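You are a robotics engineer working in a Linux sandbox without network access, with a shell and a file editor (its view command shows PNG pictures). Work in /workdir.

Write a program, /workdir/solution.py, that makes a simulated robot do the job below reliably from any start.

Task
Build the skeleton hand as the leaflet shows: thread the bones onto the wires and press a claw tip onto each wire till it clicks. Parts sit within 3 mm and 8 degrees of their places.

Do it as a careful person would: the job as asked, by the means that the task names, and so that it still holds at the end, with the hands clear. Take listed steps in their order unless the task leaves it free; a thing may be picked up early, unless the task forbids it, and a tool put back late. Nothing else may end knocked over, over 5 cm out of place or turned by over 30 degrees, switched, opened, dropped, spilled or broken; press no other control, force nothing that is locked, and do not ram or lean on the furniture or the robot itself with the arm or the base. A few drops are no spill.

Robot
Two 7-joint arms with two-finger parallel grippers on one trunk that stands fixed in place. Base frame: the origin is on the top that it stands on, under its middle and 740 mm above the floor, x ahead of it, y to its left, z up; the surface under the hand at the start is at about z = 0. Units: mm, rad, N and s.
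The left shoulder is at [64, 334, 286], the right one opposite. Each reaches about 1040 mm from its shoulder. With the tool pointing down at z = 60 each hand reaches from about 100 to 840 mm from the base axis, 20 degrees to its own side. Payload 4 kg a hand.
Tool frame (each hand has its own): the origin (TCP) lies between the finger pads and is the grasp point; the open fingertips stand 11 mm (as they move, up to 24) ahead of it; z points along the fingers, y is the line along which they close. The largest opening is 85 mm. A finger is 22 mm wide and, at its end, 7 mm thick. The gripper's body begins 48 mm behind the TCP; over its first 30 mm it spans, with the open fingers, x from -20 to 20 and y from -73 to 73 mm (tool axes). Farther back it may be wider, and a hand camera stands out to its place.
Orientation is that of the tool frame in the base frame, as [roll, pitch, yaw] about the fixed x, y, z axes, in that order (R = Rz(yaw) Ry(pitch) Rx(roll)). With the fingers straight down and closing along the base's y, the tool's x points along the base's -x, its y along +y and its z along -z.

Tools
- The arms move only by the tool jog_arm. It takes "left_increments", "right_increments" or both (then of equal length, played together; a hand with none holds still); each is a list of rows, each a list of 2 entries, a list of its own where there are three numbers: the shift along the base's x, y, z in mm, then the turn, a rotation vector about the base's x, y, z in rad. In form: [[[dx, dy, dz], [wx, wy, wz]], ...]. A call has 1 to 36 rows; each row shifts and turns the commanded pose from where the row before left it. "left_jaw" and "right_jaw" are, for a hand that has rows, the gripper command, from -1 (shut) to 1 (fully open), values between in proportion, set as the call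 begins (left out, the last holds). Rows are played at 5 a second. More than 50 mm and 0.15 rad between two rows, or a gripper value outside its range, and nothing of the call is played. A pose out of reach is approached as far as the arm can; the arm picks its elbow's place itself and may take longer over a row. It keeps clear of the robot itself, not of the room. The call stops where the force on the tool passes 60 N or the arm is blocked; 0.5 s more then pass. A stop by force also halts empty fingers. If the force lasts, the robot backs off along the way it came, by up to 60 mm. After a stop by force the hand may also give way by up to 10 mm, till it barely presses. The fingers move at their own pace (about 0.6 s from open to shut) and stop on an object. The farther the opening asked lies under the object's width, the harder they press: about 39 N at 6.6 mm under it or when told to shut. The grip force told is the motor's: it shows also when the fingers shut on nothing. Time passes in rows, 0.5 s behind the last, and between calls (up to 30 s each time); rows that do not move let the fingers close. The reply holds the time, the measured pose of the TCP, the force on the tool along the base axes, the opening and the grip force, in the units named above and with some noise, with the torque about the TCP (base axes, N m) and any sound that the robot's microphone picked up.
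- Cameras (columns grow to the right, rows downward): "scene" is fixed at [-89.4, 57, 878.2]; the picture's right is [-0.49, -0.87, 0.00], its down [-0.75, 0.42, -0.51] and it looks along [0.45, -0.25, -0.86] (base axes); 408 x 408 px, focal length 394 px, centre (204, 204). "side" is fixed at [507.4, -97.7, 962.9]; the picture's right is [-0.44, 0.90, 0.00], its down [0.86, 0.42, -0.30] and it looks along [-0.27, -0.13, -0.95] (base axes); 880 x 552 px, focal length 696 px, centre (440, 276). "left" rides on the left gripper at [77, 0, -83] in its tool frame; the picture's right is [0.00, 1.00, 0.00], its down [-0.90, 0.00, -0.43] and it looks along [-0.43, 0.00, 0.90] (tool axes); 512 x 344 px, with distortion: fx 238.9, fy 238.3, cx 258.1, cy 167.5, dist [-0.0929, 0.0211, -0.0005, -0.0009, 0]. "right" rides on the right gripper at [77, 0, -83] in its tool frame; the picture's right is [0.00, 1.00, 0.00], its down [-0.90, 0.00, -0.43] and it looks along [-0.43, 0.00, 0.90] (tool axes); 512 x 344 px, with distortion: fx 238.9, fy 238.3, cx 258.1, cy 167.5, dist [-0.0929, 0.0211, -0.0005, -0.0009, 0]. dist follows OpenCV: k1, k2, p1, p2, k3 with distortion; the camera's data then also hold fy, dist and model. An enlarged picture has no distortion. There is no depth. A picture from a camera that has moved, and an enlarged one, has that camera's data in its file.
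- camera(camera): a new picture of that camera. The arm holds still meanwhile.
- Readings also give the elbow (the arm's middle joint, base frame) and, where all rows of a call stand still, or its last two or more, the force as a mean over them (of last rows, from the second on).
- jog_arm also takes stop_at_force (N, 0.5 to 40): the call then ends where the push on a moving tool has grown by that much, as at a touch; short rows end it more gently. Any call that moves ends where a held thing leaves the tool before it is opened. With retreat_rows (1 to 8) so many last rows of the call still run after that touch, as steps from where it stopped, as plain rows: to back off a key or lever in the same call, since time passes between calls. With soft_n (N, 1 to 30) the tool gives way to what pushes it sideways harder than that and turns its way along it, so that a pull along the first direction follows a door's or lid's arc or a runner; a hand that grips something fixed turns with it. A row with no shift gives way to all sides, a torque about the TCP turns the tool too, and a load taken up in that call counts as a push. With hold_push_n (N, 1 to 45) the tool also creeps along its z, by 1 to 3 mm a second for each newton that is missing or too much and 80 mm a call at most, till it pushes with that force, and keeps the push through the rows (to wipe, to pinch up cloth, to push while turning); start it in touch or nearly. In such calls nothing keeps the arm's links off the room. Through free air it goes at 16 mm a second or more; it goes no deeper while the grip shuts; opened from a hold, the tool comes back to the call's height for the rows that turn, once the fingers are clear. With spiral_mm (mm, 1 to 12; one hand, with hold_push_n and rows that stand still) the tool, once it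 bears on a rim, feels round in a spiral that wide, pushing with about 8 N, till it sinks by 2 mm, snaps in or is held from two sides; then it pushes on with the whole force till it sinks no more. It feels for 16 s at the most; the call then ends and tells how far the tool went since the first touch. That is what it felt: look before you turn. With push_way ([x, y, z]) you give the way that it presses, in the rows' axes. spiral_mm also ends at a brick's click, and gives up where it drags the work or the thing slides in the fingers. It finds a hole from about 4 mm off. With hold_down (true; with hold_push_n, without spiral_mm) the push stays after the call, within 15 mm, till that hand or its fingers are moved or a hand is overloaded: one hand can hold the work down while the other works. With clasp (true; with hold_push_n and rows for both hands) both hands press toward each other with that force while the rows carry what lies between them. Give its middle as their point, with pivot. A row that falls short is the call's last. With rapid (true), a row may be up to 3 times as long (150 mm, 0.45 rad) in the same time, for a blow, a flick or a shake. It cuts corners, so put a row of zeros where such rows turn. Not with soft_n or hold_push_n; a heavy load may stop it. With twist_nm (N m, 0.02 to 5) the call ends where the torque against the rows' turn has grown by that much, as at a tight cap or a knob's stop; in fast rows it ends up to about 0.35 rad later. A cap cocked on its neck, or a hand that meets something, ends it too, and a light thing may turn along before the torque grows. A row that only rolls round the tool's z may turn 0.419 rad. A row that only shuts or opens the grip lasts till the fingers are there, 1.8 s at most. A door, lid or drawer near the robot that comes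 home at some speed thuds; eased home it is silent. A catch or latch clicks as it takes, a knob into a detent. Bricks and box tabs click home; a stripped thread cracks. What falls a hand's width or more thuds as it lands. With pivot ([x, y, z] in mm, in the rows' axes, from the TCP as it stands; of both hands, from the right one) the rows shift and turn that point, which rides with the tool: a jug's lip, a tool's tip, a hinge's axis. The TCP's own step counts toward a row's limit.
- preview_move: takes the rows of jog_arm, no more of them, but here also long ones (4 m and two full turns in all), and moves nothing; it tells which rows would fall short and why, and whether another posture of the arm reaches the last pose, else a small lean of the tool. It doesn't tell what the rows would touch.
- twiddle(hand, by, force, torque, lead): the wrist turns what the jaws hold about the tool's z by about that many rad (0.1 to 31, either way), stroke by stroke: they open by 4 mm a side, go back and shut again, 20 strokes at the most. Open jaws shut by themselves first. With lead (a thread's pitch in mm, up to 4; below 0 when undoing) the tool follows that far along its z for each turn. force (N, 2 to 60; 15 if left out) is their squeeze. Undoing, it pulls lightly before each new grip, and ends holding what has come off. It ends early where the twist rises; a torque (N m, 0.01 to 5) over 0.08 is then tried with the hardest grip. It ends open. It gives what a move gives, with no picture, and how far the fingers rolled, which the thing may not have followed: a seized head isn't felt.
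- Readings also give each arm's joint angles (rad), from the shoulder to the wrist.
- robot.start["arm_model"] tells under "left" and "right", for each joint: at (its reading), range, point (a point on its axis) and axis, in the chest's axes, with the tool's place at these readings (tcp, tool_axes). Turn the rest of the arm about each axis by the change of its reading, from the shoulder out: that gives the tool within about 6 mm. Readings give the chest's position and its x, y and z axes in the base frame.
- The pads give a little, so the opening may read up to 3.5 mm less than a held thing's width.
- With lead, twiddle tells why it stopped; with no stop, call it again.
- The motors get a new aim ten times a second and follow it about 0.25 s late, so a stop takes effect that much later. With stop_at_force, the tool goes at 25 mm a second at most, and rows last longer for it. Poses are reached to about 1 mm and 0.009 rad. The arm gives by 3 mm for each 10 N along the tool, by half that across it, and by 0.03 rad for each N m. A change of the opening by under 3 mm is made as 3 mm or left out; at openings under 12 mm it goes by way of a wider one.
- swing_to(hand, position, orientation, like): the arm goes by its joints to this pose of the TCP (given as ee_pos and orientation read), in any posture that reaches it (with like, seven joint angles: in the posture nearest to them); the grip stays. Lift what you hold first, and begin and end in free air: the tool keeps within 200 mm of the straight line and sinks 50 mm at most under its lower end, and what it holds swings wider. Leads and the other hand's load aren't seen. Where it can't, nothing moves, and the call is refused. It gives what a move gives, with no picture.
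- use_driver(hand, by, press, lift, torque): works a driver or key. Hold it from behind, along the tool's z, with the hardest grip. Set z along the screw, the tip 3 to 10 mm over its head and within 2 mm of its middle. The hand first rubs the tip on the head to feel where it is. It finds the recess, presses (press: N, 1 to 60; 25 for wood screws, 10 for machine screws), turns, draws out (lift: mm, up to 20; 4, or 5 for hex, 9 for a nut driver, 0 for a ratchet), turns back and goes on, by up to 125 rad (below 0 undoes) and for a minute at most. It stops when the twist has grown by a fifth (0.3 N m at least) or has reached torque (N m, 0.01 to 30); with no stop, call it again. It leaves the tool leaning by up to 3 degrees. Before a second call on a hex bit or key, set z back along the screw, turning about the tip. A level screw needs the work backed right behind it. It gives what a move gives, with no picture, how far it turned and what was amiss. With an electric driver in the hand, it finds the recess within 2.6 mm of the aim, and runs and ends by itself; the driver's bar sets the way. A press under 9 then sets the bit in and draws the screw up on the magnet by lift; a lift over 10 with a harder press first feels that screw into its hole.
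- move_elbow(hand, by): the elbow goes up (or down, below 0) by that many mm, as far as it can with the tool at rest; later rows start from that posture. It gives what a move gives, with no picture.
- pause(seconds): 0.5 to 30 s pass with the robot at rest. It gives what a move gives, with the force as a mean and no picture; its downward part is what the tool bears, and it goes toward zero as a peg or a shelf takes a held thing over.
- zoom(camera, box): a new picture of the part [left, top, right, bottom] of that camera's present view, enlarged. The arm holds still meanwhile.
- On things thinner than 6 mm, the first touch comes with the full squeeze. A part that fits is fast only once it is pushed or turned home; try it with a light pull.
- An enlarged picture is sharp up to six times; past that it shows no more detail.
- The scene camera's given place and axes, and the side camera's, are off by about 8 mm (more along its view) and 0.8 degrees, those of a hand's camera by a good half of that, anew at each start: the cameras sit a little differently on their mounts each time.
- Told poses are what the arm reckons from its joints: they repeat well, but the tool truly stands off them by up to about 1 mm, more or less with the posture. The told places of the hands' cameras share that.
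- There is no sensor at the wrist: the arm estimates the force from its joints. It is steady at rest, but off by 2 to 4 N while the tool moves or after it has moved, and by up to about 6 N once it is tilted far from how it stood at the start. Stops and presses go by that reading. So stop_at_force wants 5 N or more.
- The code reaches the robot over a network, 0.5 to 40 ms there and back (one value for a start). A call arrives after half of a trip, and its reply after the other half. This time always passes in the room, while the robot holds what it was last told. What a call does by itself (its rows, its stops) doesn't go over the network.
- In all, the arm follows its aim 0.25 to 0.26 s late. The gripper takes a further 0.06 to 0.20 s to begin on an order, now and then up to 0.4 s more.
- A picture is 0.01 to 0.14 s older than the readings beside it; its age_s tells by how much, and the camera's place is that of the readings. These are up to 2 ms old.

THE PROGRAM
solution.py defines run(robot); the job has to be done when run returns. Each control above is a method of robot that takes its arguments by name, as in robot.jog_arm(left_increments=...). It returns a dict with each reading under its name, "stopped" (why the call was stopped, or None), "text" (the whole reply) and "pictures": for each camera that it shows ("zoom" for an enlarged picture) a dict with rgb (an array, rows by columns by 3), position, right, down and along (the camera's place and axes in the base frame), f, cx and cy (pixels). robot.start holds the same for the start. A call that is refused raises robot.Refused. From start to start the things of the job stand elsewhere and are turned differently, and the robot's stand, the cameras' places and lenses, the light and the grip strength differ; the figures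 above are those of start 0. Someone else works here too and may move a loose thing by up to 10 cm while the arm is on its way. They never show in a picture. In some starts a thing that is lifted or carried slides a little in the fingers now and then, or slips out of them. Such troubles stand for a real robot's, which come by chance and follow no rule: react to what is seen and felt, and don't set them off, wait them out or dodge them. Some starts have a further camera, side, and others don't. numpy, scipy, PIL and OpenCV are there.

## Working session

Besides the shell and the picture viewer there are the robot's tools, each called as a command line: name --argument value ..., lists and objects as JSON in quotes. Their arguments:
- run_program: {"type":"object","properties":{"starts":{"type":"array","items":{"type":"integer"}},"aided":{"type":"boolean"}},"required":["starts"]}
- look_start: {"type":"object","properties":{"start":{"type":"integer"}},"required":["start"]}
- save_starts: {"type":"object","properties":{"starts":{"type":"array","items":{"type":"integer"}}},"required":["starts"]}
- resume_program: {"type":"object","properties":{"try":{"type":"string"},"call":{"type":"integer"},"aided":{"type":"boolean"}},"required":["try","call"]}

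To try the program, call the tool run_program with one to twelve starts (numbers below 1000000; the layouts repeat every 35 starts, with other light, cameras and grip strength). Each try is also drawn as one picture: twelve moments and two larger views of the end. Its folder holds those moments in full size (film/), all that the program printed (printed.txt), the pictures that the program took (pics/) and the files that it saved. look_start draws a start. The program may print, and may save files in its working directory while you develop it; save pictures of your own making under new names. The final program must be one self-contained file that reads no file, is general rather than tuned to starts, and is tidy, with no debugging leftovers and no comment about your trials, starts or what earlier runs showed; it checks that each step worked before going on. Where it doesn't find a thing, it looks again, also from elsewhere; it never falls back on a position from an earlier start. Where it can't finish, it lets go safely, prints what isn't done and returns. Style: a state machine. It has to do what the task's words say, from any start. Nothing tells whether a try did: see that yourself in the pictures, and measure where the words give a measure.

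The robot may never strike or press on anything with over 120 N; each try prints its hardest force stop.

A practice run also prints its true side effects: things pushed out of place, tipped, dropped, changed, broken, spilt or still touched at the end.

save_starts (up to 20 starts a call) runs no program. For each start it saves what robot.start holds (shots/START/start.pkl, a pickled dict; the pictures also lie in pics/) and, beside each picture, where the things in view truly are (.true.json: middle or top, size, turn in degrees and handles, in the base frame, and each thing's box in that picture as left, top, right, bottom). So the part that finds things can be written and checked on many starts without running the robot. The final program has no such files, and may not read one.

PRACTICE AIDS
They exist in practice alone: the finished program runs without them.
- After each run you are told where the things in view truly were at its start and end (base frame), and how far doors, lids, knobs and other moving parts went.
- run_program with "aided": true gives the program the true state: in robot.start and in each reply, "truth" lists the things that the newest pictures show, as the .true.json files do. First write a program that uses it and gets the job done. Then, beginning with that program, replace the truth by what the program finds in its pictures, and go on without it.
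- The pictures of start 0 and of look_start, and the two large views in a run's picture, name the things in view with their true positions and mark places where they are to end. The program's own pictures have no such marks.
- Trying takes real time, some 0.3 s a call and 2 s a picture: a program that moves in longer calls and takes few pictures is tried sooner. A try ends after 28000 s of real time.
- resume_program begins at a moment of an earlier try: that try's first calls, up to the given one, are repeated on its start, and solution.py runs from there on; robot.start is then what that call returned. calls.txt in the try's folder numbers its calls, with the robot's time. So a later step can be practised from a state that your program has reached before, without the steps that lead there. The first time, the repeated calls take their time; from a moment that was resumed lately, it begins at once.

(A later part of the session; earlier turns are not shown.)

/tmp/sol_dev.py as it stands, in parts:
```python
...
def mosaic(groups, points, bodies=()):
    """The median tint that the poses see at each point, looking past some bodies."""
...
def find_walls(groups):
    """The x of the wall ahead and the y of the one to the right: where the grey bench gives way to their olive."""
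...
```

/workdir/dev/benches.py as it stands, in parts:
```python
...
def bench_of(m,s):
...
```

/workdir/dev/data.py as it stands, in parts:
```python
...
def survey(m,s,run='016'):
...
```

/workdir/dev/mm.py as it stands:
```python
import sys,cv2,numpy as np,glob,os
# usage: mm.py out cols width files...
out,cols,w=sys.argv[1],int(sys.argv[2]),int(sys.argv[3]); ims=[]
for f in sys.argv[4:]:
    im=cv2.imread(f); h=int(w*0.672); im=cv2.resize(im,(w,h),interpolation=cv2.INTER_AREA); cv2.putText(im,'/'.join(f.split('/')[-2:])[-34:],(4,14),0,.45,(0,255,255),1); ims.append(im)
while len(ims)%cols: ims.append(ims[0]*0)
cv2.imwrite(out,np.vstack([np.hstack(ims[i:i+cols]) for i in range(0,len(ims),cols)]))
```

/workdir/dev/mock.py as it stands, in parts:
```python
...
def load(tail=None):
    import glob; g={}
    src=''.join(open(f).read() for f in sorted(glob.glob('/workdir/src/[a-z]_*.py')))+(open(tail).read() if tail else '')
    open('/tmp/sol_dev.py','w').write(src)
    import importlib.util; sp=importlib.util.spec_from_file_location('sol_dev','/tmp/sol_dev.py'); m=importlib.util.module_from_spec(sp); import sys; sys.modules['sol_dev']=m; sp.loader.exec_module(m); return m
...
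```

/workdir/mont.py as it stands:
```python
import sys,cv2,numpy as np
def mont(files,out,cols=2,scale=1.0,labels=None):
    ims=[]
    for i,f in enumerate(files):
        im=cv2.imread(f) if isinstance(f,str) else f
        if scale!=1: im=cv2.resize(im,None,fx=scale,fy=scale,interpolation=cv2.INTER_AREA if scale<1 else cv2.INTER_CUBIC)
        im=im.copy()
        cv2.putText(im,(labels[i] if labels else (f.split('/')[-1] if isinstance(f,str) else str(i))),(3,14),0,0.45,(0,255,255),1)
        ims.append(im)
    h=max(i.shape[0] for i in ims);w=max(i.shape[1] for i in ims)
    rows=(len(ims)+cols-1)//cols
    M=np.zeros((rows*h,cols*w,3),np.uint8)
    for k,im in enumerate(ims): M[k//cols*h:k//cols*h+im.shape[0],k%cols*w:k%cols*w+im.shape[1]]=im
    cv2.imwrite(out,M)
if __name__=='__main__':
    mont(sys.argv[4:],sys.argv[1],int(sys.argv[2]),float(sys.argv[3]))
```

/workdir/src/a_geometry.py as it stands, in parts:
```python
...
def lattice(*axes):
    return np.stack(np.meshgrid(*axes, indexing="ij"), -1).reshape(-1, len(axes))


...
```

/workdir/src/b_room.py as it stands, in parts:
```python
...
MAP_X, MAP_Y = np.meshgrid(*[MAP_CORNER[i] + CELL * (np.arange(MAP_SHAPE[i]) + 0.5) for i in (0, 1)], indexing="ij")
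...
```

run_program --starts '[0,1,2,3,7,9,10,25]'

```text
start 0: the program ran to its end; ended at 1345 s after 1005 calls; force stops 0; side effects: none; picture: runs/022_start0/film.png
truly, at the start (base frame, mm): bony palm middle [297.0, -195.0, 87.0], turned -90.0 degrees; long finger bone middle [217.0, -144.0, 21.0], turned -39.0 degrees; long finger bone middle [207.0, -332.0, 21.0], turned 56.0 degrees; long finger bone middle [415.0, -210.0, 21.0], turned 117.0 degrees; long finger bone middle [340.0, -323.0, 21.0], turned 40.0 degrees; long finger bone middle [380.0, -258.0, 21.0], turned 156.0 degrees; short finger bone middle [210.0, -34.0, 14.0], turned -168.0 degrees; short finger bone middle [199.0, -236.0, 14.0], turned -9.0 degrees; short finger bone middle [454.0, -101.0, 14.0], turned -85.0 degrees; short finger bone middle [222.0, -405.0, 14.0], turned 158.0 degrees; claw tip middle [417.0, -81.0, 7.0], turned 30.0 degrees; claw tip middle [434.0, -169.0, 7.0], turned -82.0 degrees; claw tip middle [299.0, -65.0, 7.0], turned -112.0 degrees; claw tip middle [497.0, -487.0, 7.0], turned -11.0 degrees; claw tip middle [170.0, -394.0, 7.0], turned -159.0 degrees; drying board middle [347.0, -395.0, 10.0], turned -90.0 degrees
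truly, at the end (base frame, mm): bony palm middle [297.0, -195.0, 87.0], turned -90.0 degrees; long finger bone middle [297.0, -124.0, 79.0], turned 31.0 degrees; long finger bone middle [297.0, -195.0, 115.0], turned 84.0 degrees; long finger bone middle [297.0, -161.0, 109.0], turned 131.0 degrees; long finger bone middle [297.0, -229.0, 110.0], turned 36.0 degrees; long finger bone middle [297.0, -263.0, 98.0], turned -149.0 degrees; short finger bone middle [297.0, -229.0, 145.0], turned -93.0 degrees; short finger bone middle [298.0, -263.0, 133.0], turned 21.0 degrees; short finger bone middle [297.0, -161.0, 144.0], turned 5.0 degrees; short finger bone middle [297.0, -196.0, 150.0], turned 169.0 degrees; claw tip middle [297.0, -263.0, 164.0], turned 70.0 degrees; claw tip middle [297.0, -124.0, 118.0], turned 105.0 degrees; claw tip middle [297.0, -196.0, 181.0], turned -71.0 degrees; claw tip middle [297.0, -230.0, 176.0], turned -161.0 degrees; claw tip middle [297.0, -162.0, 175.0], turned 87.0 degrees
The hand is built.

start 1: the program ran to its end; ended at 736 s after 614 calls; force stops 0; side effects: none; picture: runs/022_start1/film.png
truly, at the start (base frame, mm): bony palm middle [297.0, -195.0, 87.0], turned -90.0 degrees; long finger bone middle [133.0, 47.0, 10.0], turned 16.0 degrees; long finger bone middle [228.0, -318.0, 21.0], turned 24.0 degrees; long finger bone middle [220.0, -11.0, 10.0], turned 118.0 degrees; long finger bone middle [441.0, -270.0, 21.0], turned 6.0 degrees; long finger bone middle [401.0, -328.0, 21.0], turned 178.0 degrees; short finger bone middle [202.0, -173.0, 14.0], turned -100.0 degrees; short finger bone middle [215.0, -478.0, 14.0], turned 34.0 degrees; short finger bone middle [179.0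, -76.0, 14.0], turned 14.0 degrees; short finger bone middle [385.0, -284.0, 14.0], turned 55.0 degrees; claw tip middle [183.0, -280.0, 7.0], turned 70.0 degrees; claw tip middle [289.0, -493.0, 7.0], turned -54.0 degrees; claw tip middle [406.0, -14.0, 19.0], turned 79.0 degrees; claw tip middle [190.0, -237.0, 7.0], turned 179.0 degrees; claw tip middle [269.0, -342.0, 12.0], turned 143.0 degrees; leaflet middle [579.0, -308.0, 133.0], turned -89.0 degrees
truly, at the end (base frame, mm): bony palm middle [297.0, -195.0, 87.0], turned -90.0 degrees; long finger bone middle [297.0, -231.0, 110.0], turned 48.0 degrees; long finger bone middle [296.0, -124.0, 79.0], turned 107.0 degrees; long finger bone middle [297.0, -162.0, 109.0], turned 160.0 degrees; long finger bone middle [297.0, -264.0, 98.0], turned -37.0 degrees; long finger bone middle [401.0, -328.0, 21.0], turned 178.0 degrees; short finger bone middle [202.0, -173.0, 14.0], turned -100.0 degrees; short finger bone middle [215.0, -478.0, 14.0], turned 34.0 degrees; short finger bone middle [179.0, -76.0, 14.0], turned 14.0 degrees; short finger bone middle [385.0, -284.0, 14.0], turned 55.0 degrees; claw tip middle [183.0, -280.0, 7.0], turned 70.0 degrees; claw tip middle [289.0, -493.0, 7.0], turned -54.0 degrees; claw tip middle [406.0, -14.0, 19.0], turned 79.0 degrees; claw tip middle [190.0, -237.0, 7.0], turned 179.0 degrees; claw tip middle [269.0, -342.0, 12.0], turned 143.0 degrees
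choose: stopped in row 16 (left hand): the arm was blocked (hand on something outside); the commanded pose is now the measured one
choose: stopped in row 14 (left hand): the arm was blocked (hand on something outside); the commanded pose is now the measured one
choose: stopped in row 16 (left hand): the arm was blocked; the commanded pose is now the measured one
choose: stopped in row 16 (left hand): the arm was blocked (hand on something outside); the commanded pose is now the measured one
choose: stopped in row 16 (left hand): the arm was blocked; the commanded pose is now the measured one
choose: stopped in row 16 (left hand): the arm was blocked (hand on something outside); the commanded pose is now the measured one
choose: stopped in row 16 (left hand): the arm was blocked (hand on something outside); the commanded pose is now the measured one
survey: there is no clear way for the arm
Not done: the long bone of the middle finger.
Not done: the short bone of the little finger.
Not done: the short bone of the index finger.
Not done: the short bone of the ring finger.
Not done: the short bone of the middle finger.
Not done: the claw tip of the thumb.
Not done: the claw tip of the little finger.
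Not done: the claw tip of the index finger.
Not done: the claw tip of the ring finger.
Not done: the claw tip of the middle finger.

start 2: the program ran to its end; ended at 1953 s after 1607 calls; force stops 0; side effects: none; picture: runs/022_start2/film.png
truly, at the start (base frame, mm): bony palm middle [186.0, -237.0, 87.0], turned -93.0 degrees; long finger bone middle [327.0, -87.0, 21.0], turned -160.0 degrees; long finger bone middle [444.0, -323.0, 21.0], turned 142.0 degrees; long finger bone middle [239.0, -34.0, 33.0], turned 166.0 degrees; long finger bone middle [274.0, -480.0, 21.0], turned -154.0 degrees; long finger bone middle [421.0, -197.0, 21.0], turned -128.0 degrees; short finger bone middle [150.0, 56.0, 14.0], turned 11.0 degrees; short finger bone middle [380.0, -499.0, 14.0], turned -145.0 degrees; short finger bone middle [427.0, -71.0, 14.0], turned 17.0 degrees; short finger bone middle [455.0, -478.0, 14.0], turned 158.0 degrees; claw tip middle [390.0, -104.0, 7.0], turned -2.0 degrees; claw tip middle [368.0, -242.0, 7.0], turned -87.0 degrees; claw tip middle [367.0, -332.0, 7.0], turned -68.0 degrees; claw tip middle [219.0, -423.0, 7.0], turned -43.0 degrees; claw tip middle [243.0, -343.0, 7.0], turned 140.0 degrees; leaflet middle [581.0, -200.0, 133.0], turned -90.0 degrees
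truly, at the end (base frame, mm): bony palm middle [185.0, -237.0, 87.0], turned -92.0 degrees; long finger bone middle [188.0, -166.0, 79.0], turned -159.0 degrees; long finger bone middle [185.0, -238.0, 115.0], turned 118.0 degrees; long finger bone middle [182.0, -305.0, 98.0], turned 58.0 degrees; long finger bone middle [183.0, -272.0, 110.0], turned -41.0 degrees; long finger bone middle [186.0, -204.0, 109.0], turned -149.0 degrees; short finger bone middle [186.0, -204.0, 144.0], turned -65.0 degrees; short finger bone middle [184.0, -271.0, 145.0], turned -105.0 degrees; short finger bone middle [182.0, -304.0, 133.0], turned 4.0 degrees; short finger bone middle [185.0, -238.0, 150.0], turned -60.0 degrees; claw tip middle [184.0, -272.0, 176.0], turned 88.0 degrees; claw tip middle [182.0, -304.0, 164.0], turned 18.0 degrees; claw tip middle [187.0, -203.0, 175.0], turned 48.0 degrees; claw tip middle [188.0, -166.0, 118.0], turned 71.0 degrees; claw tip middle [250.0, -323.0, 7.0], turned 91.0 degrees
aim: the arm does not get there
aim: the arm does not get there
aim: the arm does not get there
aim: the arm does not get there
aim: the arm does not get there
aim: the arm does not get there
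aim: the arm does not get there
aim: the arm does not get there
aim: the arm does not get there
aim: the arm does not get there
aim: the arm does not get there
aim: the arm does not get there
Not done: the claw tip of the middle finger.

start 3: the program ran to its end; ended at 1038 s after 1109 calls; force stops 0; side effects: none; picture: runs/022_start3/film.png
truly, at the start (base frame, mm): bony palm middle [297.0, -95.0, 87.0], turned -90.0 degrees; long finger bone middle [381.0, -58.0, 21.0], turned 137.0 degrees; long finger bone middle [416.0, -382.0, 21.0], turned -21.0 degrees; long finger bone middle [349.0, 149.0, 33.0], turned 153.0 degrees; long finger bone middle [454.0, -58.0, 21.0], turned 111.0 degrees; long finger bone middle [463.0, -284.0, 13.0], turned -88.0 degrees; short finger bone middle [234.0, 118.0, 14.0], turned -7.0 degrees; short finger bone middle [348.0, -222.0, 14.0], turned -17.0 degrees; short finger bone middle [433.0, -2.0, 14.0], turned -10.0 degrees; short finger bone middle [199.0, -77.0, 14.0], turned 170.0 degrees; claw tip middle [202.0, -163.0, 7.0], turned 48.0 degrees; claw tip middle [361.0, -392.0, 7.0], turned 146.0 degrees; claw tip middle [212.0, -6.0, 7.0], turned -61.0 degrees; claw tip middle [222.0, -337.0, 7.0], turned 164.0 degrees; claw tip middle [236.0, -250.0, 7.0], turned -31.0 degrees; leaflet middle [581.0, -100.0, 133.0], turned -90.0 degrees
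truly, at the end (base frame, mm): bony palm middle [297.0, -95.0, 87.0], turned -90.0 degrees; long finger bone middle [297.0, -24.0, 79.0], turned 67.0 degrees; long finger bone middle [416.0, -382.0, 21.0], turned -21.0 degrees; long finger bone middle [349.0, 149.0, 33.0], turned 153.0 degrees; long finger bone middle [415.0, -99.0, 21.0], turned 158.0 degrees; long finger bone middle [463.0, -284.0, 13.0], turned -88.0 degrees; short finger bone middle [234.0, 118.0, 14.0], turned -7.0 degrees; short finger bone middle [348.0, -222.0, 14.0], turned -17.0 degrees; short finger bone middle [433.0, -2.0, 14.0], turned -10.0 degrees; short finger bone middle [199.0, -77.0, 14.0], turned 170.0 degrees; claw tip middle [202.0, -163.0, 7.0], turned 48.0 degrees; claw tip middle [361.0, -392.0, 7.0], turned 146.0 degrees; claw tip middle [212.0, -6.0, 7.0], turned -61.0 degrees; claw tip middle [222.0, -337.0, 7.0], turned 164.0 degrees; claw tip middle [236.0, -250.0, 7.0], turned -31.0 degrees
Not done: the long bone of the little finger.
Not done: the long bone of the index finger.
Not done: the long bone of the ring finger.
Not done: the long bone of the middle finger.
Not done: the short bone of the little finger.
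Not done: the short bone of the index finger.
Not done: the short bone of the ring finger.
Not done: the short bone of the middle finger.
Not done: the claw tip of the thumb.
Not done: the claw tip of the little finger.
Not done: the claw tip of the index finger.
Not done: the claw tip of the ring finger.
Not done: the claw tip of the middle finger.

start 7: the program ran to its end; ended at 1535 s after 1482 calls; force stops 0; side effects: none; picture: runs/022_start7/film.png
truly, at the start (base frame, mm): bony palm middle [297.0, -195.0, 87.0], turned -90.0 degrees; long finger bone middle [426.0, 122.0, 21.0], turned 137.0 degrees; long finger bone middle [457.0, -286.0, 21.0], turned -139.0 degrees; long finger bone middle [357.0, -69.0, 21.0], turned 178.0 degrees; long finger bone middle [462.0, -386.0, 10.0], turned 97.0 degrees; long finger bone middle [479.0, -467.0, 21.0], turned 176.0 degrees; short finger bone middle [316.0, -14.0, 26.0], turned -67.0 degrees; short finger bone middle [210.0, -352.0, 14.0], turned -78.0 degrees; short finger bone middle [412.0, -123.0, 14.0], turned -131.0 degrees; short finger bone middle [179.0, -220.0, 14.0], turned 159.0 degrees; claw tip middle [245.0, -49.0, 7.0], turned 90.0 degrees; claw tip middle [303.0, -320.0, 7.0], turned -154.0 degrees; claw tip middle [242.0, 80.0, 7.0], turned 49.0 degrees; claw tip middle [407.0, -218.0, 7.0], turned 12.0 degrees; claw tip middle [348.0, -454.0, 19.0], turned 23.0 degrees; drying board middle [348.0, -413.0, 10.0], turned -83.0 degrees
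truly, at the end (base frame, mm): bony palm middle [297.0, -195.0, 87.0], turned -90.0 degrees; long finger bone middle [296.0, -230.0, 110.0], turned 138.0 degrees; long finger bone middle [296.0, -263.0, 98.0], turned 150.0 degrees; long finger bone middle [297.0, -124.0, 79.0], turned 173.0 degrees; long finger bone middle [296.0, -196.0, 115.0], turned -114.0 degrees; long finger bone middle [296.0, -162.0, 109.0], turned -167.0 degrees; short finger bone middle [297.0, -229.0, 145.0], turned -80.0 degrees; short finger bone middle [296.0, -162.0, 144.0], turned -30.0 degrees; short finger bone middle [296.0, -263.0, 133.0], turned -176.0 degrees; short finger bone middle [296.0, -196.0, 150.0], turned 158.0 degrees; claw tip middle [245.0, -49.0, 7.0], turned 90.0 degrees; claw tip middle [303.0, -320.0, 7.0], turned -154.0 degrees; claw tip middle [242.0, 80.0, 7.0], turned 49.0 degrees; claw tip middle [484.0, 102.0, 18.0], turned 21.0 degrees; claw tip middle [348.0, -454.0, 19.0], turned 23.0 degrees
Not done: the claw tip of the thumb.
Not done: the claw tip of the little finger.
Not done: the claw tip of the index finger.
Not done: the claw tip of the ring finger.
Not done: the claw tip of the middle finger.

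start 9: the program ran to its end; ended at 1614 s after 1251 calls; force stops 1, the hardest at 60 N; side effects: none; picture: runs/022_start9/film.png
truly, at the start (base frame, mm): bony palm middle [247.0, -57.0, 87.0], turned -93.0 degrees; long finger bone middle [410.0, 74.0, 21.0], turned 97.0 degrees; long finger bone middle [413.0, -234.0, 13.0], turned -90.0 degrees; long finger bone middle [364.0, 234.0, 21.0], turned 5.0 degrees; long finger bone middle [345.0, -11.0, 21.0], turned -47.0 degrees; long finger bone middle [269.0, -187.0, 21.0], turned -29.0 degrees; short finger bone middle [247.0, 278.0, 27.0], turned 27.0 degrees; short finger bone middle [175.0, -308.0, 14.0], turned -49.0 degrees; short finger bone middle [244.0, 220.0, 14.0], turned 16.0 degrees; short finger bone middle [315.0, -318.0, 14.0], turned 171.0 degrees; claw tip middle [336.0, -78.0, 7.0], turned 56.0 degrees; claw tip middle [162.0, -2.0, 7.0], turned -24.0 degrees; claw tip middle [360.0, 175.0, 7.0], turned -6.0 degrees; claw tip middle [363.0, -123.0, 7.0], turned 108.0 degrees; claw tip middle [407.0, -290.0, 7.0], turned -23.0 degrees; leaflet middle [531.0, -50.0, 133.0], turned -90.0 degrees
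truly, at the end (base frame, mm): bony palm middle [246.0, -57.0, 87.0], turned -93.0 degrees; long finger bone middle [248.0, -24.0, 109.0], turned -172.0 degrees; long finger bone middle [246.0, -58.0, 115.0], turned -3.0 degrees; long finger bone middle [244.0, -92.0, 110.0], turned 55.0 degrees; long finger bone middle [250.0, 13.0, 79.0], turned -28.0 degrees; long finger bone middle [243.0, -124.0, 98.0], turned -17.0 degrees; short finger bone middle [244.0, -92.0, 145.0], turned -53.0 degrees; short finger bone middle [246.0, -58.0, 150.0], turned -163.0 degrees; short finger bone middle [248.0, -24.0, 144.0], turned 19.0 degrees; short finger bone middle [243.0, -124.0, 133.0], turned -176.0 degrees; claw tip middle [248.0, -24.0, 175.0], turned 67.0 degrees; claw tip middle [245.0, -92.0, 176.0], turned 29.0 degrees; claw tip middle [243.0, -125.0, 164.0], turned 63.0 degrees; claw tip middle [250.0, 14.0, 118.0], turned 69.0 degrees; claw tip middle [246.0, -58.0, 181.0], turned -12.0 degrees
choose: stopped in row 19 (left hand): the arm was blocked (hand on something outside); the commanded pose is now the measured one
pick: stopped in row 1 (right hand): the force on the tool passed its limit at 60 N (the readings are from after the stop); the commanded pose is now the measured one
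The hand is built.

start 10: the program ran to its end; ended at 1584 s after 1435 calls; force stops 0; side effects: none; picture: runs/022_start10/film.png
truly, at the start (base frame, mm): bony palm middle [192.0, 82.0, 87.0], turned -108.0 degrees; long finger bone middle [505.0, 64.0, 21.0], turned -156.0 degrees; long finger bone middle [357.0, 144.0, 21.0], turned 44.0 degrees; long finger bone middle [284.0, 347.0, 21.0], turned 131.0 degrees; long finger bone middle [434.0, 117.0, 21.0], turned 104.0 degrees; long finger bone middle [326.0, -52.0, 33.0], turned -110.0 degrees; short finger bone middle [315.0, 200.0, 14.0], turned 92.0 degrees; short finger bone middle [346.0, -169.0, 14.0], turned 25.0 degrees; short finger bone middle [478.0, 171.0, 14.0], turned -31.0 degrees; short finger bone middle [274.0, -57.0, 14.0], turned -116.0 degrees; claw tip middle [253.0, 421.0, 7.0], turned -39.0 degrees; claw tip middle [250.0, -92.0, 7.0], turned 71.0 degrees; claw tip middle [270.0, 282.0, 7.0], turned -139.0 degrees; claw tip middle [493.0, -77.0, 19.0], turned -79.0 degrees; claw tip middle [458.0, 87.0, 7.0], turned 117.0 degrees; drying board middle [405.0, -50.0, 10.0], turned -85.0 degrees
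truly, at the end (base frame, mm): bony palm middle [192.0, 82.0, 87.0], turned -108.0 degrees; long finger bone middle [202.0, 113.0, 109.0], turned 105.0 degrees; long finger bone middle [213.0, 149.0, 79.0], turned 49.0 degrees; long finger bone middle [191.0, 80.0, 115.0], turned 138.0 degrees; long finger bone middle [181.0, 49.0, 110.0], turned 142.0 degrees; long finger bone middle [170.0, 17.0, 98.0], turned -120.0 degrees; short finger bone middle [202.0, 113.0, 144.0], turned 95.0 degrees; short finger bone middle [181.0, 49.0, 145.0], turned 50.0 degrees; short finger bone middle [192.0, 80.0, 150.0], turned -18.0 degrees; short finger bone middle [170.0, 17.0, 133.0], turned -84.0 degrees; claw tip middle [191.0, 80.0, 181.0], turned -108.0 degrees; claw tip middle [171.0, 17.0, 164.0], turned 1.0 degrees; claw tip middle [202.0, 113.0, 175.0], turned -44.0 degrees; claw tip middle [181.0, 48.0, 176.0], turned -48.0 degrees; claw tip middle [214.0, 149.0, 118.0], turned -37.0 degrees
aim: stopped in row 9 (right hand): the held thing left the tool; the commanded pose is now the measured one
pick: stopped in row 2 (right hand): the held thing left the tool; the commanded pose is now the measured one
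pick: stopped in row 2 (right hand): the held thing left the tool; the commanded pose is now the measured one
The hand is built.

start 25: the program ran to its end; ended at 1429 s after 1491 calls; force stops 0; side effects: none; picture: runs/022_start25/film.png
truly, at the start (base frame, mm): bony palm middle [333.0, -164.0, 87.0], turned -96.0 degrees; long finger bone middle [463.0, 170.0, 21.0], turned 88.0 degrees; long finger bone middle [276.0, -396.0, 21.0], turned -52.0 degrees; long finger bone middle [244.0, 114.0, 21.0], turned 5.0 degrees; long finger bone middle [321.0, -443.0, 21.0], turned 174.0 degrees; long finger bone middle [502.0, -100.0, 21.0], turned -125.0 degrees; short finger bone middle [474.0, -159.0, 14.0], turned 7.0 degrees; short finger bone middle [250.0, -295.0, 14.0], turned -154.0 degrees; short finger bone middle [442.0, -261.0, 14.0], turned -36.0 degrees; short finger bone middle [363.0, -281.0, 10.0], turned -6.0 degrees; claw tip middle [350.0, -22.0, 7.0], turned -120.0 degrees; claw tip middle [237.0, -123.0, 7.0], turned 66.0 degrees; claw tip middle [239.0, -24.0, 7.0], turned 56.0 degrees; claw tip middle [462.0, -456.0, 7.0], turned -89.0 degrees; claw tip middle [541.0, -416.0, 7.0], turned -48.0 degrees; drying board middle [407.0, -354.0, 10.0], turned -93.0 degrees
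truly, at the end (base frame, mm): bony palm middle [333.0, -164.0, 87.0], turned -96.0 degrees; long finger bone middle [329.0, -199.0, 110.0], turned 112.0 degrees; long finger bone middle [332.0, -166.0, 115.0], turned 15.0 degrees; long finger bone middle [336.0, -132.0, 109.0], turned 1.0 degrees; long finger bone middle [325.0, -232.0, 98.0], turned 112.0 degrees; long finger bone middle [340.0, -94.0, 79.0], turned 106.0 degrees; short finger bone middle [325.0, -232.0, 133.0], turned 13.0 degrees; short finger bone middle [329.0, -199.0, 145.0], turned -129.0 degrees; short finger bone middle [336.0, -132.0, 144.0], turned 17.0 degrees; short finger bone middle [333.0, -165.0, 150.0], turned 37.0 degrees; claw tip middle [350.0, -22.0, 7.0], turned -120.0 degrees; claw tip middle [523.0, -60.0, 7.0], turned 74.0 degrees; claw tip middle [239.0, -24.0, 7.0], turned 56.0 degrees; claw tip middle [462.0, -456.0, 7.0], turned -89.0 degrees; claw tip middle [541.0, -416.0, 7.0], turned -48.0 degrees
set_down: stopped in row 4 (right hand): the held thing left the tool; the commanded pose is now the measured one
Not done: the claw tip of the thumb.
Not done: the claw tip of the little finger.
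Not done: the claw tip of the index finger.
Not done: the claw tip of the ring finger.
Not done: the claw tip of the middle finger.
```

```bash
cd /workdir; cat > lv <<'EOF'
#!/bin/bash
# lv run from to : compact log between call numbers
awk -v a=$2 -v b=$3 '/^\[/{n=substr($1,2)+0} n>=a&&n<=b' runs/$1/log.txt | grep -v "fills\|^END" | sed 's/stopped in row/row/; s/(\(right\|left\) hand): the force on the tool changed[^[]*/T /; s/; the comma[^[]*//; s/ cpu .*//; s/  */ /g; s/\[ /[/g' | cut -c1-${W:-170}
EOF
chmod +x lv; grep -h "^\[" runs/022_start3/log.txt | awk '{printf "%s %s, ", $1, $3}' | cut -c1-1500; echo; ./lv 022_start3 115 215 | grep -v "move"
```

```text
[0] RISE, [2] SURVEY, [93] CHOOSE, [93] INSPECT, [97] PICK, [107] CARRY, [107] AIM, [115] THREAD, [120] CHECK, [124] CHOOSE, [124] INSPECT, [128] PICK, [135] CARRY, [135] AIM, [139] SURVEY, [222] CHOOSE, [222] CARRY, [222] AIM, [226] SURVEY, [309] CHOOSE, [309] CARRY, [309] AIM, [313] SURVEY, [396] CHOOSE, [396] CARRY, [396] AIM, [400] SURVEY, [483] CHOOSE, [483] CARRY, [483] AIM, [487] SURVEY, [570] CHOOSE, [570] CARRY, [570] AIM, [574] SURVEY, [657] CHOOSE, [657] CARRY, [657] AIM, [661] SURVEY, [744] CHOOSE, [744] CARRY, [744] AIM, [751] SURVEY, [834] CHOOSE, [834] CARRY, [834] AIM, [838] SURVEY, [921] CHOOSE, [921] CARRY, [921] AIM, [925] SURVEY, [1008] CHOOSE, [1008] CARRY, [1008] AIM, [1012] SURVEY, [1095] CHOOSE, [1095] CARRY, [1095] AIM, [1099] SURVEY, [1099] FINISH, 

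[115] t=116 THREAD left ('long bone', 0)
 fit palm_stays [118] d [0.37 -0.84 0. ] r [0. -0. 0.36] like [0.89]
[120] t=122 CHECK left ('long bone', 0)
 fit refit_palm [122, 124] d [0.93 -0.29 0.86] r [0.08 -0.02 1.16] like [0.87, 0.89]
 fit check [122, 124] d [-0.16 0.05 0.21] r [0.2 0.01 0. ] like [0.88, 0.87]
[124] t=126 CHOOSE left ('long bone', 4)
 grip left mount part [455.5 -58.14 21. ] [0. 0. 1.] tcp [455.5 -58.14 26.92] tilt 0 y [-0.26 0.97] 36.0 fail 0.0
[124] t=126 INSPECT left ('long bone', 4)
 fit inspect [126, 128] d [-1.16 0.49 0.31] r [0.04 0.03 1.41] like [0.95, 0.94]
 fit inspect [126, 128] d [0.03 0.03 0. ] r [0. 0. 1.44] like [0.95, 0.93]
 grip left mount part [454.36 -57.62 21. ] [0. -0. 1.] tcp [454.36 -57.62 26.92] tilt 0 y [-0.26 0.97] 36.0 fail 0.0
[128] t=133 PICK left ('long bone', 4)
 fit pick [130] d [-0.06 -0.04 -0.04] r [0.09 -0.07 0. ] like [0.89]
[135] t=142 CARRY left ('long bone', 4)
[135] t=142 AIM left ('long bone', 4)
 fit refit_held [137] d [-0.44 -0.02 -0.47] r [0.02 0.26 0. ] like [0.62]
 fit refit_held [139] d [-0.11 -0.15 0.2 ] r [0.05 0.23 -0. ] like [0.61]
 fit refit_palm [137, 139] d [-0.31 0.13 -0.75] r [0. -0.01 -0.68] like [None, None]
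[139] t=146 SURVEY left ('long bone', 4)
 palm [297.66 -95.53 -0.12] -1.569 [695. -680.] c(203 -171 9|-0.28) c(364 -401 9|-0.28) l(418 -382 21|1.00) l(465 -285 10|-0.00) c(227 -344 9|-0.28) s(200 -77 14|1.00) s(
```

```bash
cd /workdir; for s in 7 25; do grep -h "^\[" runs/022_start$s/log.txt | tail -n 42 | head -14 | awk '{printf "%s %s, ", $1, $3}' | cut -c1-500; echo; grep "refit_palm" runs/022_start$s/log.txt | tail -n 4 | cut -c1-150; done; grep -c "None" runs/022_start*/log.txt; ./py dev/mm.py v/a.png 4 400 runs/022_start3/f/0137_refit_palm.jpg runs/022_start3/f/0139_refit_palm.jpg $(ls runs/022_start7/f/*refit_palm.jpg | tail -2) $(ls runs/022_start25/f/*refit_palm.jpg | tail -2) runs/022_start3/f/0137_refit_held.jpg runs/022_start3/f/0139_refit_held.jpg
```

```text
[613] SURVEY, [695] CHOOSE, [695] CARRY, [695] AIM, [699] SURVEY, [781] CHOOSE, [781] CARRY, [781] AIM, [785] SURVEY, [867] CHOOSE, [867] CARRY, [867] AIM, [871] SURVEY, [953] CHOOSE, 

     fit refit_palm [1213, 1215] d [-0.02  0.26  0.88] r [ 0.01 -0.17 -0.13] like [None, None]
     fit refit_palm [1299, 1301] d [-0.2   0.13  0.99] r [ 0.   -0.17 -0.1 ] like [None, None]
     fit refit_palm [1385, 1387] d [-0.06  0.1   1.13] r [ 0.01 -0.14 -0.1 ] like [None, None]
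     fit refit_palm [1471, 1473] d [-0.17  0.16  0.83] r [ 0.01 -0.16 -0.12] like [None, None]
[616] SURVEY, [698] CHOOSE, [698] CARRY, [698] AIM, [702] SURVEY, [784] CHOOSE, [784] CARRY, [784] AIM, [788] SURVEY, [870] CHOOSE, [870] CARRY, [870] AIM, [874] SURVEY, [956] CHOOSE, 

     fit refit_palm [1219, 1221] d [ 0.4  -0.45  0.4 ] r [ 0.01 -0.04 -0.07] like [None, None]
     fit refit_palm [1305, 1307] d [ 0.53 -0.45  0.89] r [ 0.   -0.04 -0.03] like [None, None]
     fit refit_palm [1391, 1393] d [0.3  0.26 0.89] r [-0.01 -0.06 -0.03] like [None, None]
     fit refit_palm [1477, 1479] d [ 0.52 -0.13  0.73] r [ 0.   -0.04 -0.02] like [None, None]
runs/022_start0/log.txt:3
runs/022_start1/log.txt:2
runs/022_start10/log.txt:10
runs/022_start2/log.txt:9
runs/022_start25/log.txt:14
runs/022_start3/log.txt:12
runs/022_start7/log.txt:12
runs/022_start9/log.txt:7
```

View /workdir/v/a.png

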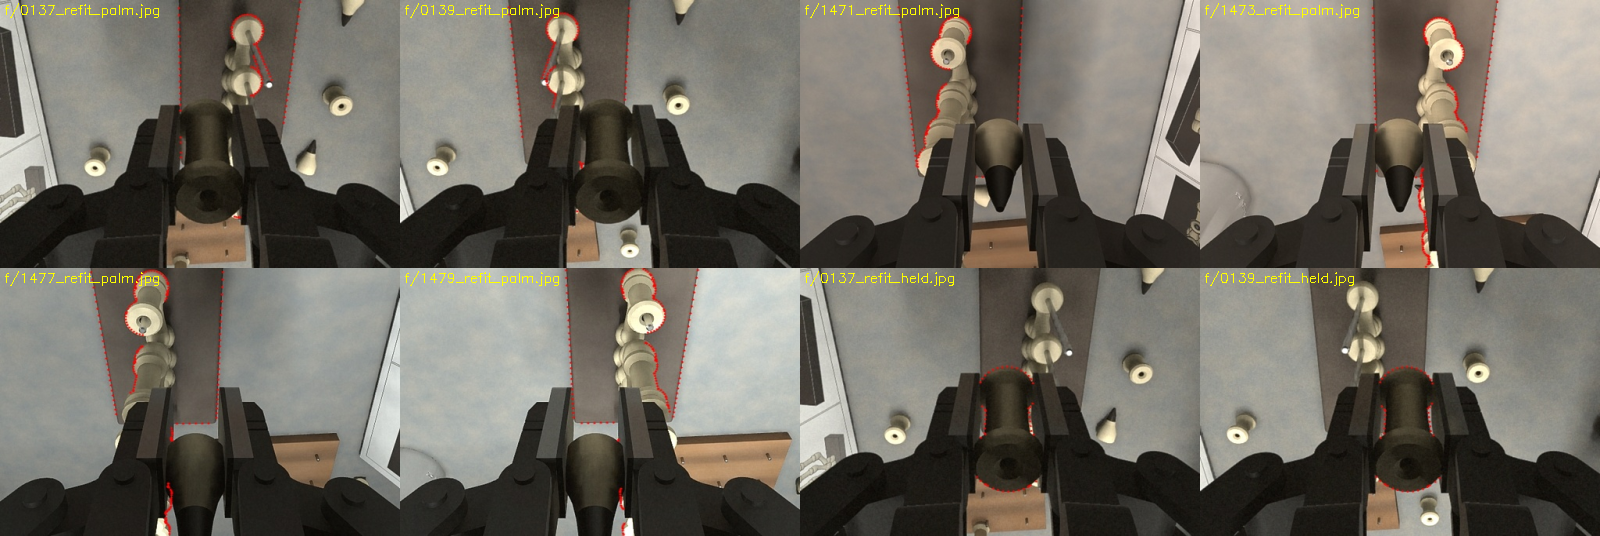

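```bash
cd /workdir; grep -B7 -m2 "TROUBLE" runs/022_start1/log.txt | cut -c1-230 | sed 's/  */ /g'; echo; grep -B9 "TROUBLE" runs/022_start9/log.txt | sed 's/  */ /g' | cut -c1-260; echo;  grep -B4 -m3 "TROUBLE" runs/022_start2/log.txt | sed 's/  */ /g'| cut -c1-200
```

```text
[158] t=175 CHECK left ('long bone', 4)
 fit refit_palm [160, 162] d [-0.19 0.23 -0.15] r [-0. -0.02 -0.09] like [0.88, 0.89]
 fills 0.96
 fills 0.97
 fit check [160, 162] d [-0.07 -0.25 1.22] r [-0.01 0.13 -0. ] like [0.87, 0.87]
[162] t=181 CHOOSE left ('long bone', 1)
 move 163 [679.1, 105.3, 477.3] F [-2.9, -1.6, 0.3] w 34.0 corner 451.3 stopped in row 16 (left hand): the arm was blocked (hand on something 
 TROUBLE stopped in row 16 (left hand): the arm was blocked (hand on something outside); the commanded pose is now the measured one [679.1 105.3 477.3] [ 0.56 0.41 0.35 1.01 -0.15 1.11 0.18]
[163] t=186 RECOVER left ('long bone', 1)
[163] t=186 SEARCH left ('long bone', 1)
 palm [ 296.56 -195.86 -0.04] -1.572 [ 825. -780.] l(133 47 10|-0.00) c(187 -288 9|-0.28) c(195 -243 9|-0.28) s(215 -479 14|1.00) c(273 -337 9|-0.28) c(282 -491 9|-0.28) c(399 -19 21|-0.28) s(179 -77 14|1.00) l(220 -11 10|-0.0
[171] t=196 CHOOSE left ('long bone', 1)
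 move 172 [680.2, 119.6, 470.3] F [-5.1, -0.8, 1.4] w 22.1 corner 445.0 stopped in row 14 (left hand): the arm was blocked (hand on something 
 TROUBLE stopped in row 14 (left hand): the arm was blocked (hand on something outside); the commanded pose is now the measured one [680.2 119.6 470.3] [ 0.62 0.33 0.53 1.23 -0.43 0.91 0.41]

 fit refit_held [1089] d [ 0.89 -0.01 1.21] r [-0.18 -0.55 -0.34] like [0.94]
 move 1090 [358.3, -156.0, 26.5] F [-1.2, 1.5, 0.8] w 18.3 corner 3.5 
 move 1091 [358.3, -156.2, 27.0] F [-1.0, 0.3, -1.9] w 18.3 corner 4.1 
 move 1092 [358.1, -155.5, 27.2] F [-1.2, 0.4, -1.1] w 18.3 corner 4.2 
 move 1093 [358.3, -155.4, 26.0] F [-1.5, -0.2, 0.6] w 18.3 corner 3.0 
 move 1094 [359.1, -156.1, 23.2] F [-1.8, 1.3, 0.9] w 18.3 corner 0.2 
 move 1095 [358.9, -155.9, 22.7] F [-2.2, 2.5, 0.7] w 33.2 corner -0.3 
[1096] t=1388 CHOOSE left ('claw tip', 3)
 move 1097 [627.2, 94.9, 583.5] F [-1.3, 2.5, 2.8] w 34.4 corner 561.1 stopped in row 19 (left hand): the arm was blocked (hand on something 
 TROUBLE stopped in row 19 (left hand): the arm was blocked (hand on something outside); the commanded pose is now the measured one [627.2 94.9 583.5] [ 0.48 0.41 0.24 0.62 -0.17 1.51 -1.07]
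--
 fit inspect [1153, 1155] d [ 0.15 -0.15 -0. ] r [-0. 0. 0.41] like [0.88, 0.93]
 grip right shift part [ 410.21 -292.99 9.12] [ 0.76 0.59 -0.28] tcp [ 406.89 -295.55 36.72] tilt 0 y [-0.61 0.79] 33.97924770671669 fail 1.0 cpu 1.0
[1155] t=1483 PICK right ('claw tip', 2)
 fit pick [1157] d [-1.64 -0.49 -0.16] r [-0.35 0.25 -0.43] like [0.83]
 move 1159 [405.4, -295.8, 41.4] F [-2.0, 2.7, 0.7] w 32.8 corner 17.0 
 move 1160 [405.3, -296.0, 40.1] F [-2.2, 1.2, 0.1] w 32.8 corner 15.8 
 move 1161 [405.1, -295.7, 36.4] F [-2.6, 1.5, -1.0] w 32.8 corner 12.1 
 move 1162 [405.2, -295.8, 36.6] F [-2.2, 0.6, 0.7] w 16.8 corner 12.3 
 move 1163 [405.5, -297.6, 41.3] F [-3.3, 1.6, 1.2] w 0.0 corner 17.0 stopped in row 1 (right hand): the force on the tool passed its limit 
 TROUBLE stopped in row 1 (right hand): the force on the tool passed its limit at 60 N (the readings are from after the stop); the commanded pose is now the measured one [ 405.5 -297.6 41.3] [ 0.28 0.57 0.25 2.19 -0.34 0.41 -2.25]

 move 135 [242.2, -36.1, 39.9] F [0.4, 1.3, -2.0] w 36.5 corner 13.9 
 move 136 [242.2, -36.0, 39.8] F [0.4, 1.3, -2.0] w 19.1 corner 13.8 
[137] t=147 CARRY left ('long bone', 4)
[137] t=147 AIM left ('long bone', 4)
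 TROUBLE the arm does not get there [ 183.8 -301.1 314.4] [ 1.32 0.72 -0.02 0.81 -0.09 1.44 0.53]
[144] t=158 RECOVER left ('long bone', 4)
[144] t=158 CARRY left ('long bone', 4)
[144] t=158 AIM left ('long bone', 4)
 TROUBLE the arm does not get there [ 183. -300.7 314.6] [ 1.31 0.71 -0.04 0.81 -0.07 1.44 0.53]
[151] t=165 RECOVER left ('long bone', 4)
[151] t=165 CARRY left ('long bone', 4)
[151] t=165 AIM left ('long bone', 4)
 TROUBLE the arm does not get there [ 183.1 -300.8 313.8] [ 1.32 0.71 -0.02 0.82 -0.09 1.44 0.53]
```

View /workdir/runs/022_start1/film.png

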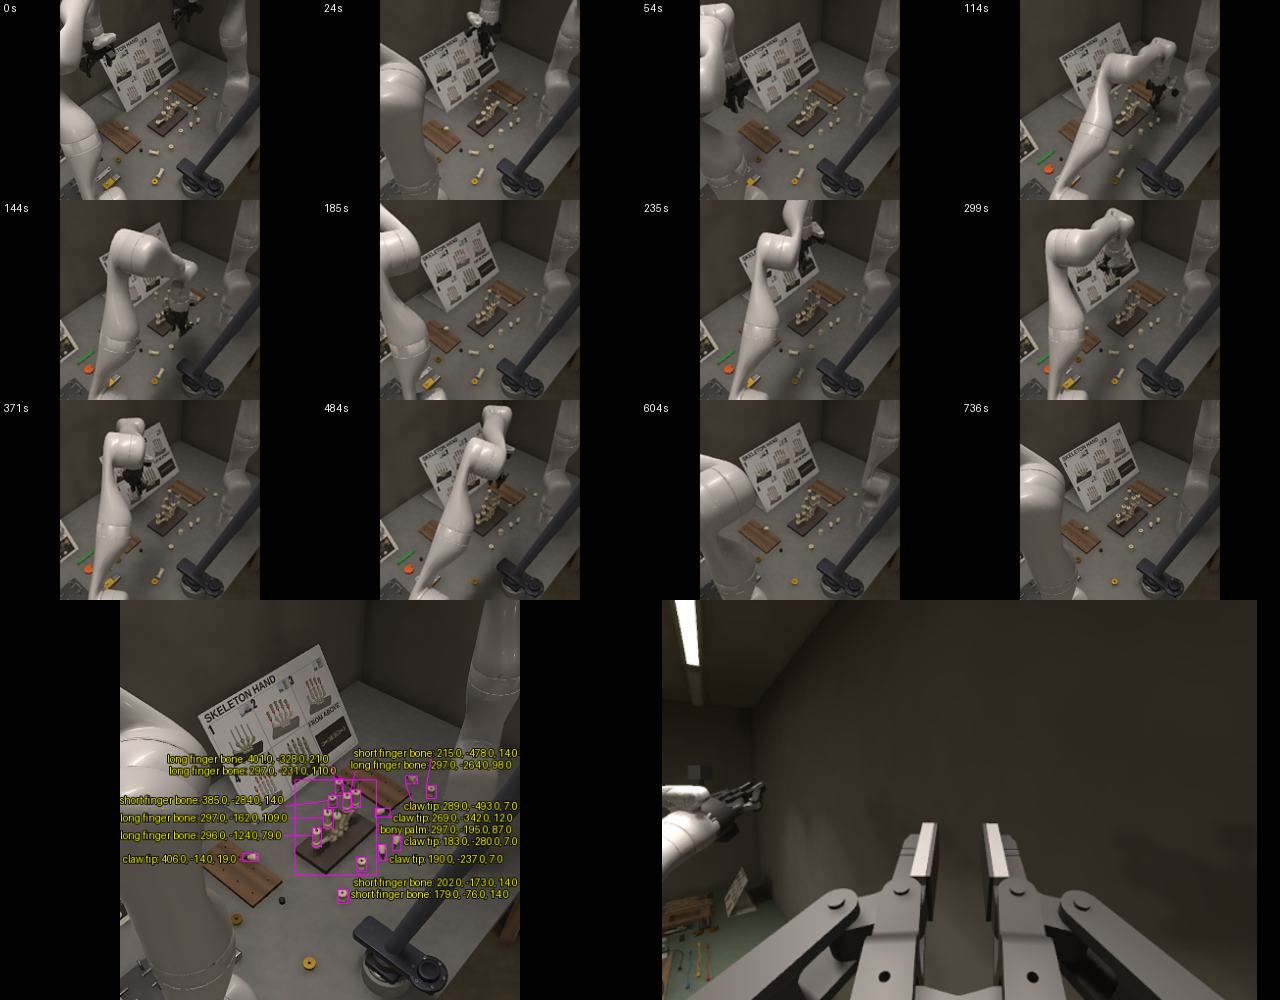

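```bash
cd /workdir; for d in runs/02[02]_start*; do echo $d $(grep -m3 "^   palm" $d/log.txt | sed 's/.*\[\([ 0-9.]* -[0-9.]*\)\].*/\1/' | tr '\n' ';'); done; cat > /tmp/w.py <<'EOF'
from dev.benches import *
m=load()
for s in range(35):
    T={}
    for f in glob.glob(f'shots/{s}/pics/*.true.json'):
        j=json.load(open(f)); 
        for t in (j if isinstance(j,list) else j.get('things',[])):
            if t['name']=='leaflet': T[tuple(np.round(t['centre']))]=t
    o=''
    if os.path.exists(f'/tmp/bench{s}.pkl'):
        b=bench_of(m,s); L=b.leaflets; ys=np.flatnonzero(L.max(0)>0); fr=np.array([m.MAP_X[np.argmax(L[:,j]>0),0] for j in ys]); o=f'{np.array(b.walls)} front {np.percentile(fr,10):.0f}..{np.percentile(fr,90):.0f} y {m.MAP_Y[0,ys[0]]:.0f}..{m.MAP_Y[0,ys[-1]]:.0f}'
    print(s,[(int(k[0]),int(k[1])) for k in T],o,end=' | ' if not o else '\n')
EOF
./py /tmp/w.py
```

```text
runs/020_start3 695. -680.; 695. -680.; 695. -680.;
runs/020_start4 645. -630.; 645. -630.; 645. -630.;
runs/020_start5 745. -730.;
runs/020_start6 745. -730.;
runs/020_start8 745. -725.; 745. -725.; 745. -725.;
runs/022_start0 695. -780.; 695. -780.; 695. -780.;
runs/022_start1 825. -780.; 825. -780.; 825. -780.;
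runs/022_start10 740. -480.; 740. -480.; 740. -480.;
runs/022_start2 690. -780.; 690. -780.; 690. -780.;
runs/022_start25 745. -730.; 745. -730.; 745. -730.;
runs/022_start3 695. -680.; 695. -680.; 695. -680.;
runs/022_start7 695. -780.; 695. -780.; 695. -780.;
runs/022_start9 645. -630.; 645. -630.; 645. -630.;
0 [] [ 695. -780.] front 481..483 y -427..615
1 [(579, -308)] [ 830. -780.] front 477..483 y -533..627
2 [(581, -200)] [ 690. -780.] front 479..479 y -427..625
3 [(581, -100)] [ 695. -680.] front 481..483 y -331..715
4 [(531, -50)] [ 645. -630.] front 429..431 y -281..767
5 [] [ 745. -730.] front 529..533 y -397..675
6 [] [ 745. -730.] front 531..533 y -417..681
7 [] [ 695. -780.] front 479..481 y -423..629
8 [] [ 745. -730.] front 507..529 y -255..675
9 [(531, -50)] [ 645. -630.] front 431..433 y -281..767
10 [] [ 745. -480.] front 531..535 y -129..899
11 []  | 12 [] [ 745. -735.] front 531..533 y -357..679
13 []  | 14 [(531, -150)]  | 15 []  | 16 [(563, -197)]  | 17 [(572, -104)]  | 18 []  | 19 [(481, -100)]  | 20 [(568, -104)]  | 21 [(532, -46)] [ 645. -630.] front 427..433 y -273..769
22 [(581, -100)]  | 23 [(531, -150)]  | 24 [(531, -250)]  | 25 [] [ 740. -730.] front 529..533 y -375..677
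26 []  | 27 [] [ 740. -430.] front 523..531 y -107..899
28 [(530, -133)]  | 29 [(631, -150)] [ 745. -725.] front 529..531 y -383..675
30 []  | 31 []  | 32 [(531, -50)]  | 33 []  | 34 [(574, -171)]  | 
```

```bash
cd /workdir; sed -n 1,26p dev/data.py; cat > /tmp/w2.py <<'EOF'
from dev.data import *
m=load(); ims=[]
for s in (1,0,21,27):
    st,eyes,groups,fing,pts=survey(m,s); G=groups['right']+groups['left']
    xs, ys = np.arange(60.0, 900, 5), np.arange(-900.0, -200, 5)
    T=m.mosaic(G, m.lattice(xs, ys, [0.0])).reshape(len(xs), len(ys), 3); light, red, yellow = np.moveaxis(T,-1,0)
    g=lambda a,lo,hi: cv2.applyColorMap(np.clip((a-lo)/(hi-lo)*255,0,255).astype(np.uint8),cv2.COLORMAP_TURBO)[::-1,::-1]
    ims.append(np.vstack([g(light,-2,.5),g(yellow-red,-.05,.1),g(red,-.1,.2)])); print(s,m.find_walls(G))
cv2.imwrite('v/a.png',cv2.resize(np.hstack(ims),None,fx=2,fy=2,interpolation=0))
EOF
./py /tmp/w2.py
```

```text
import pickle,numpy as np,json,glob,os,sys,cv2,time
sys.path.insert(0,'/workdir/dev'); sys.path.insert(0,'/workdir')
from mock import load
from mont import mont
from scipy.spatial.transform import Rotation
STARTS=[0,1,2,7,8,9,10,12,21,25,27,29]
def survey(m,s,run='016'):
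    d=pickle.load(open(f'/workdir/runs/{run}_start{s}/log.pkl','rb'))
    eyes={h:m.Eye(d['start']['pictures'][h]) for h in m.HANDS}; groups={h:[] for h in m.HANDS}; fing={h:[] for h in m.HANDS}
    for e in d['log']:
        h=e['hand']; st=e['state']; p=np.array(st[h+'_ee_pos']); R=Rotation.from_euler('xyz',st[h+'_orientation']).as_matrix()
        (fing if e.get('finger') else groups)[h].append([m.View(eyes[h],q,p,R,st[h+'_gripper_width']) for q in e['pics']])
    f=f'/tmp/cal_{run}_{s}.pkl'
    if not os.path.exists(f):
        pts=[m.calibrate(eyes[h],groups[h],[g[0] for g in fing[h]]) for h in m.HANDS]
        pickle.dump((pts,{h:(eyes[h].mount,eyes[h].bench) for h in m.HANDS}),open(f,'wb'))
    pts,c=pickle.load(open(f,'rb'))
    for h in m.HANDS:
        eyes[h].mount,eyes[h].bench=c[h]
        for g in groups[h]+fing[h]:
            for v in g: v.align()
    return d['start'],eyes,groups,fing,np.vstack(pts)
def truth(s):
    th={}
    for f in glob.glob(f'/workdir/shots/{s%35}/pics/*.true.json'):
        for t in json.load(open(f))['things']: th[(t['name'],tuple(t['centre']))]=t
1 (np.float64(830.0), np.float64(-780.0))
0 (np.float64(695.0), np.float64(-780.0))
21 (np.float64(645.0), np.float64(-630.0))
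27 (np.float64(740.0), np.float64(-430.0))
```

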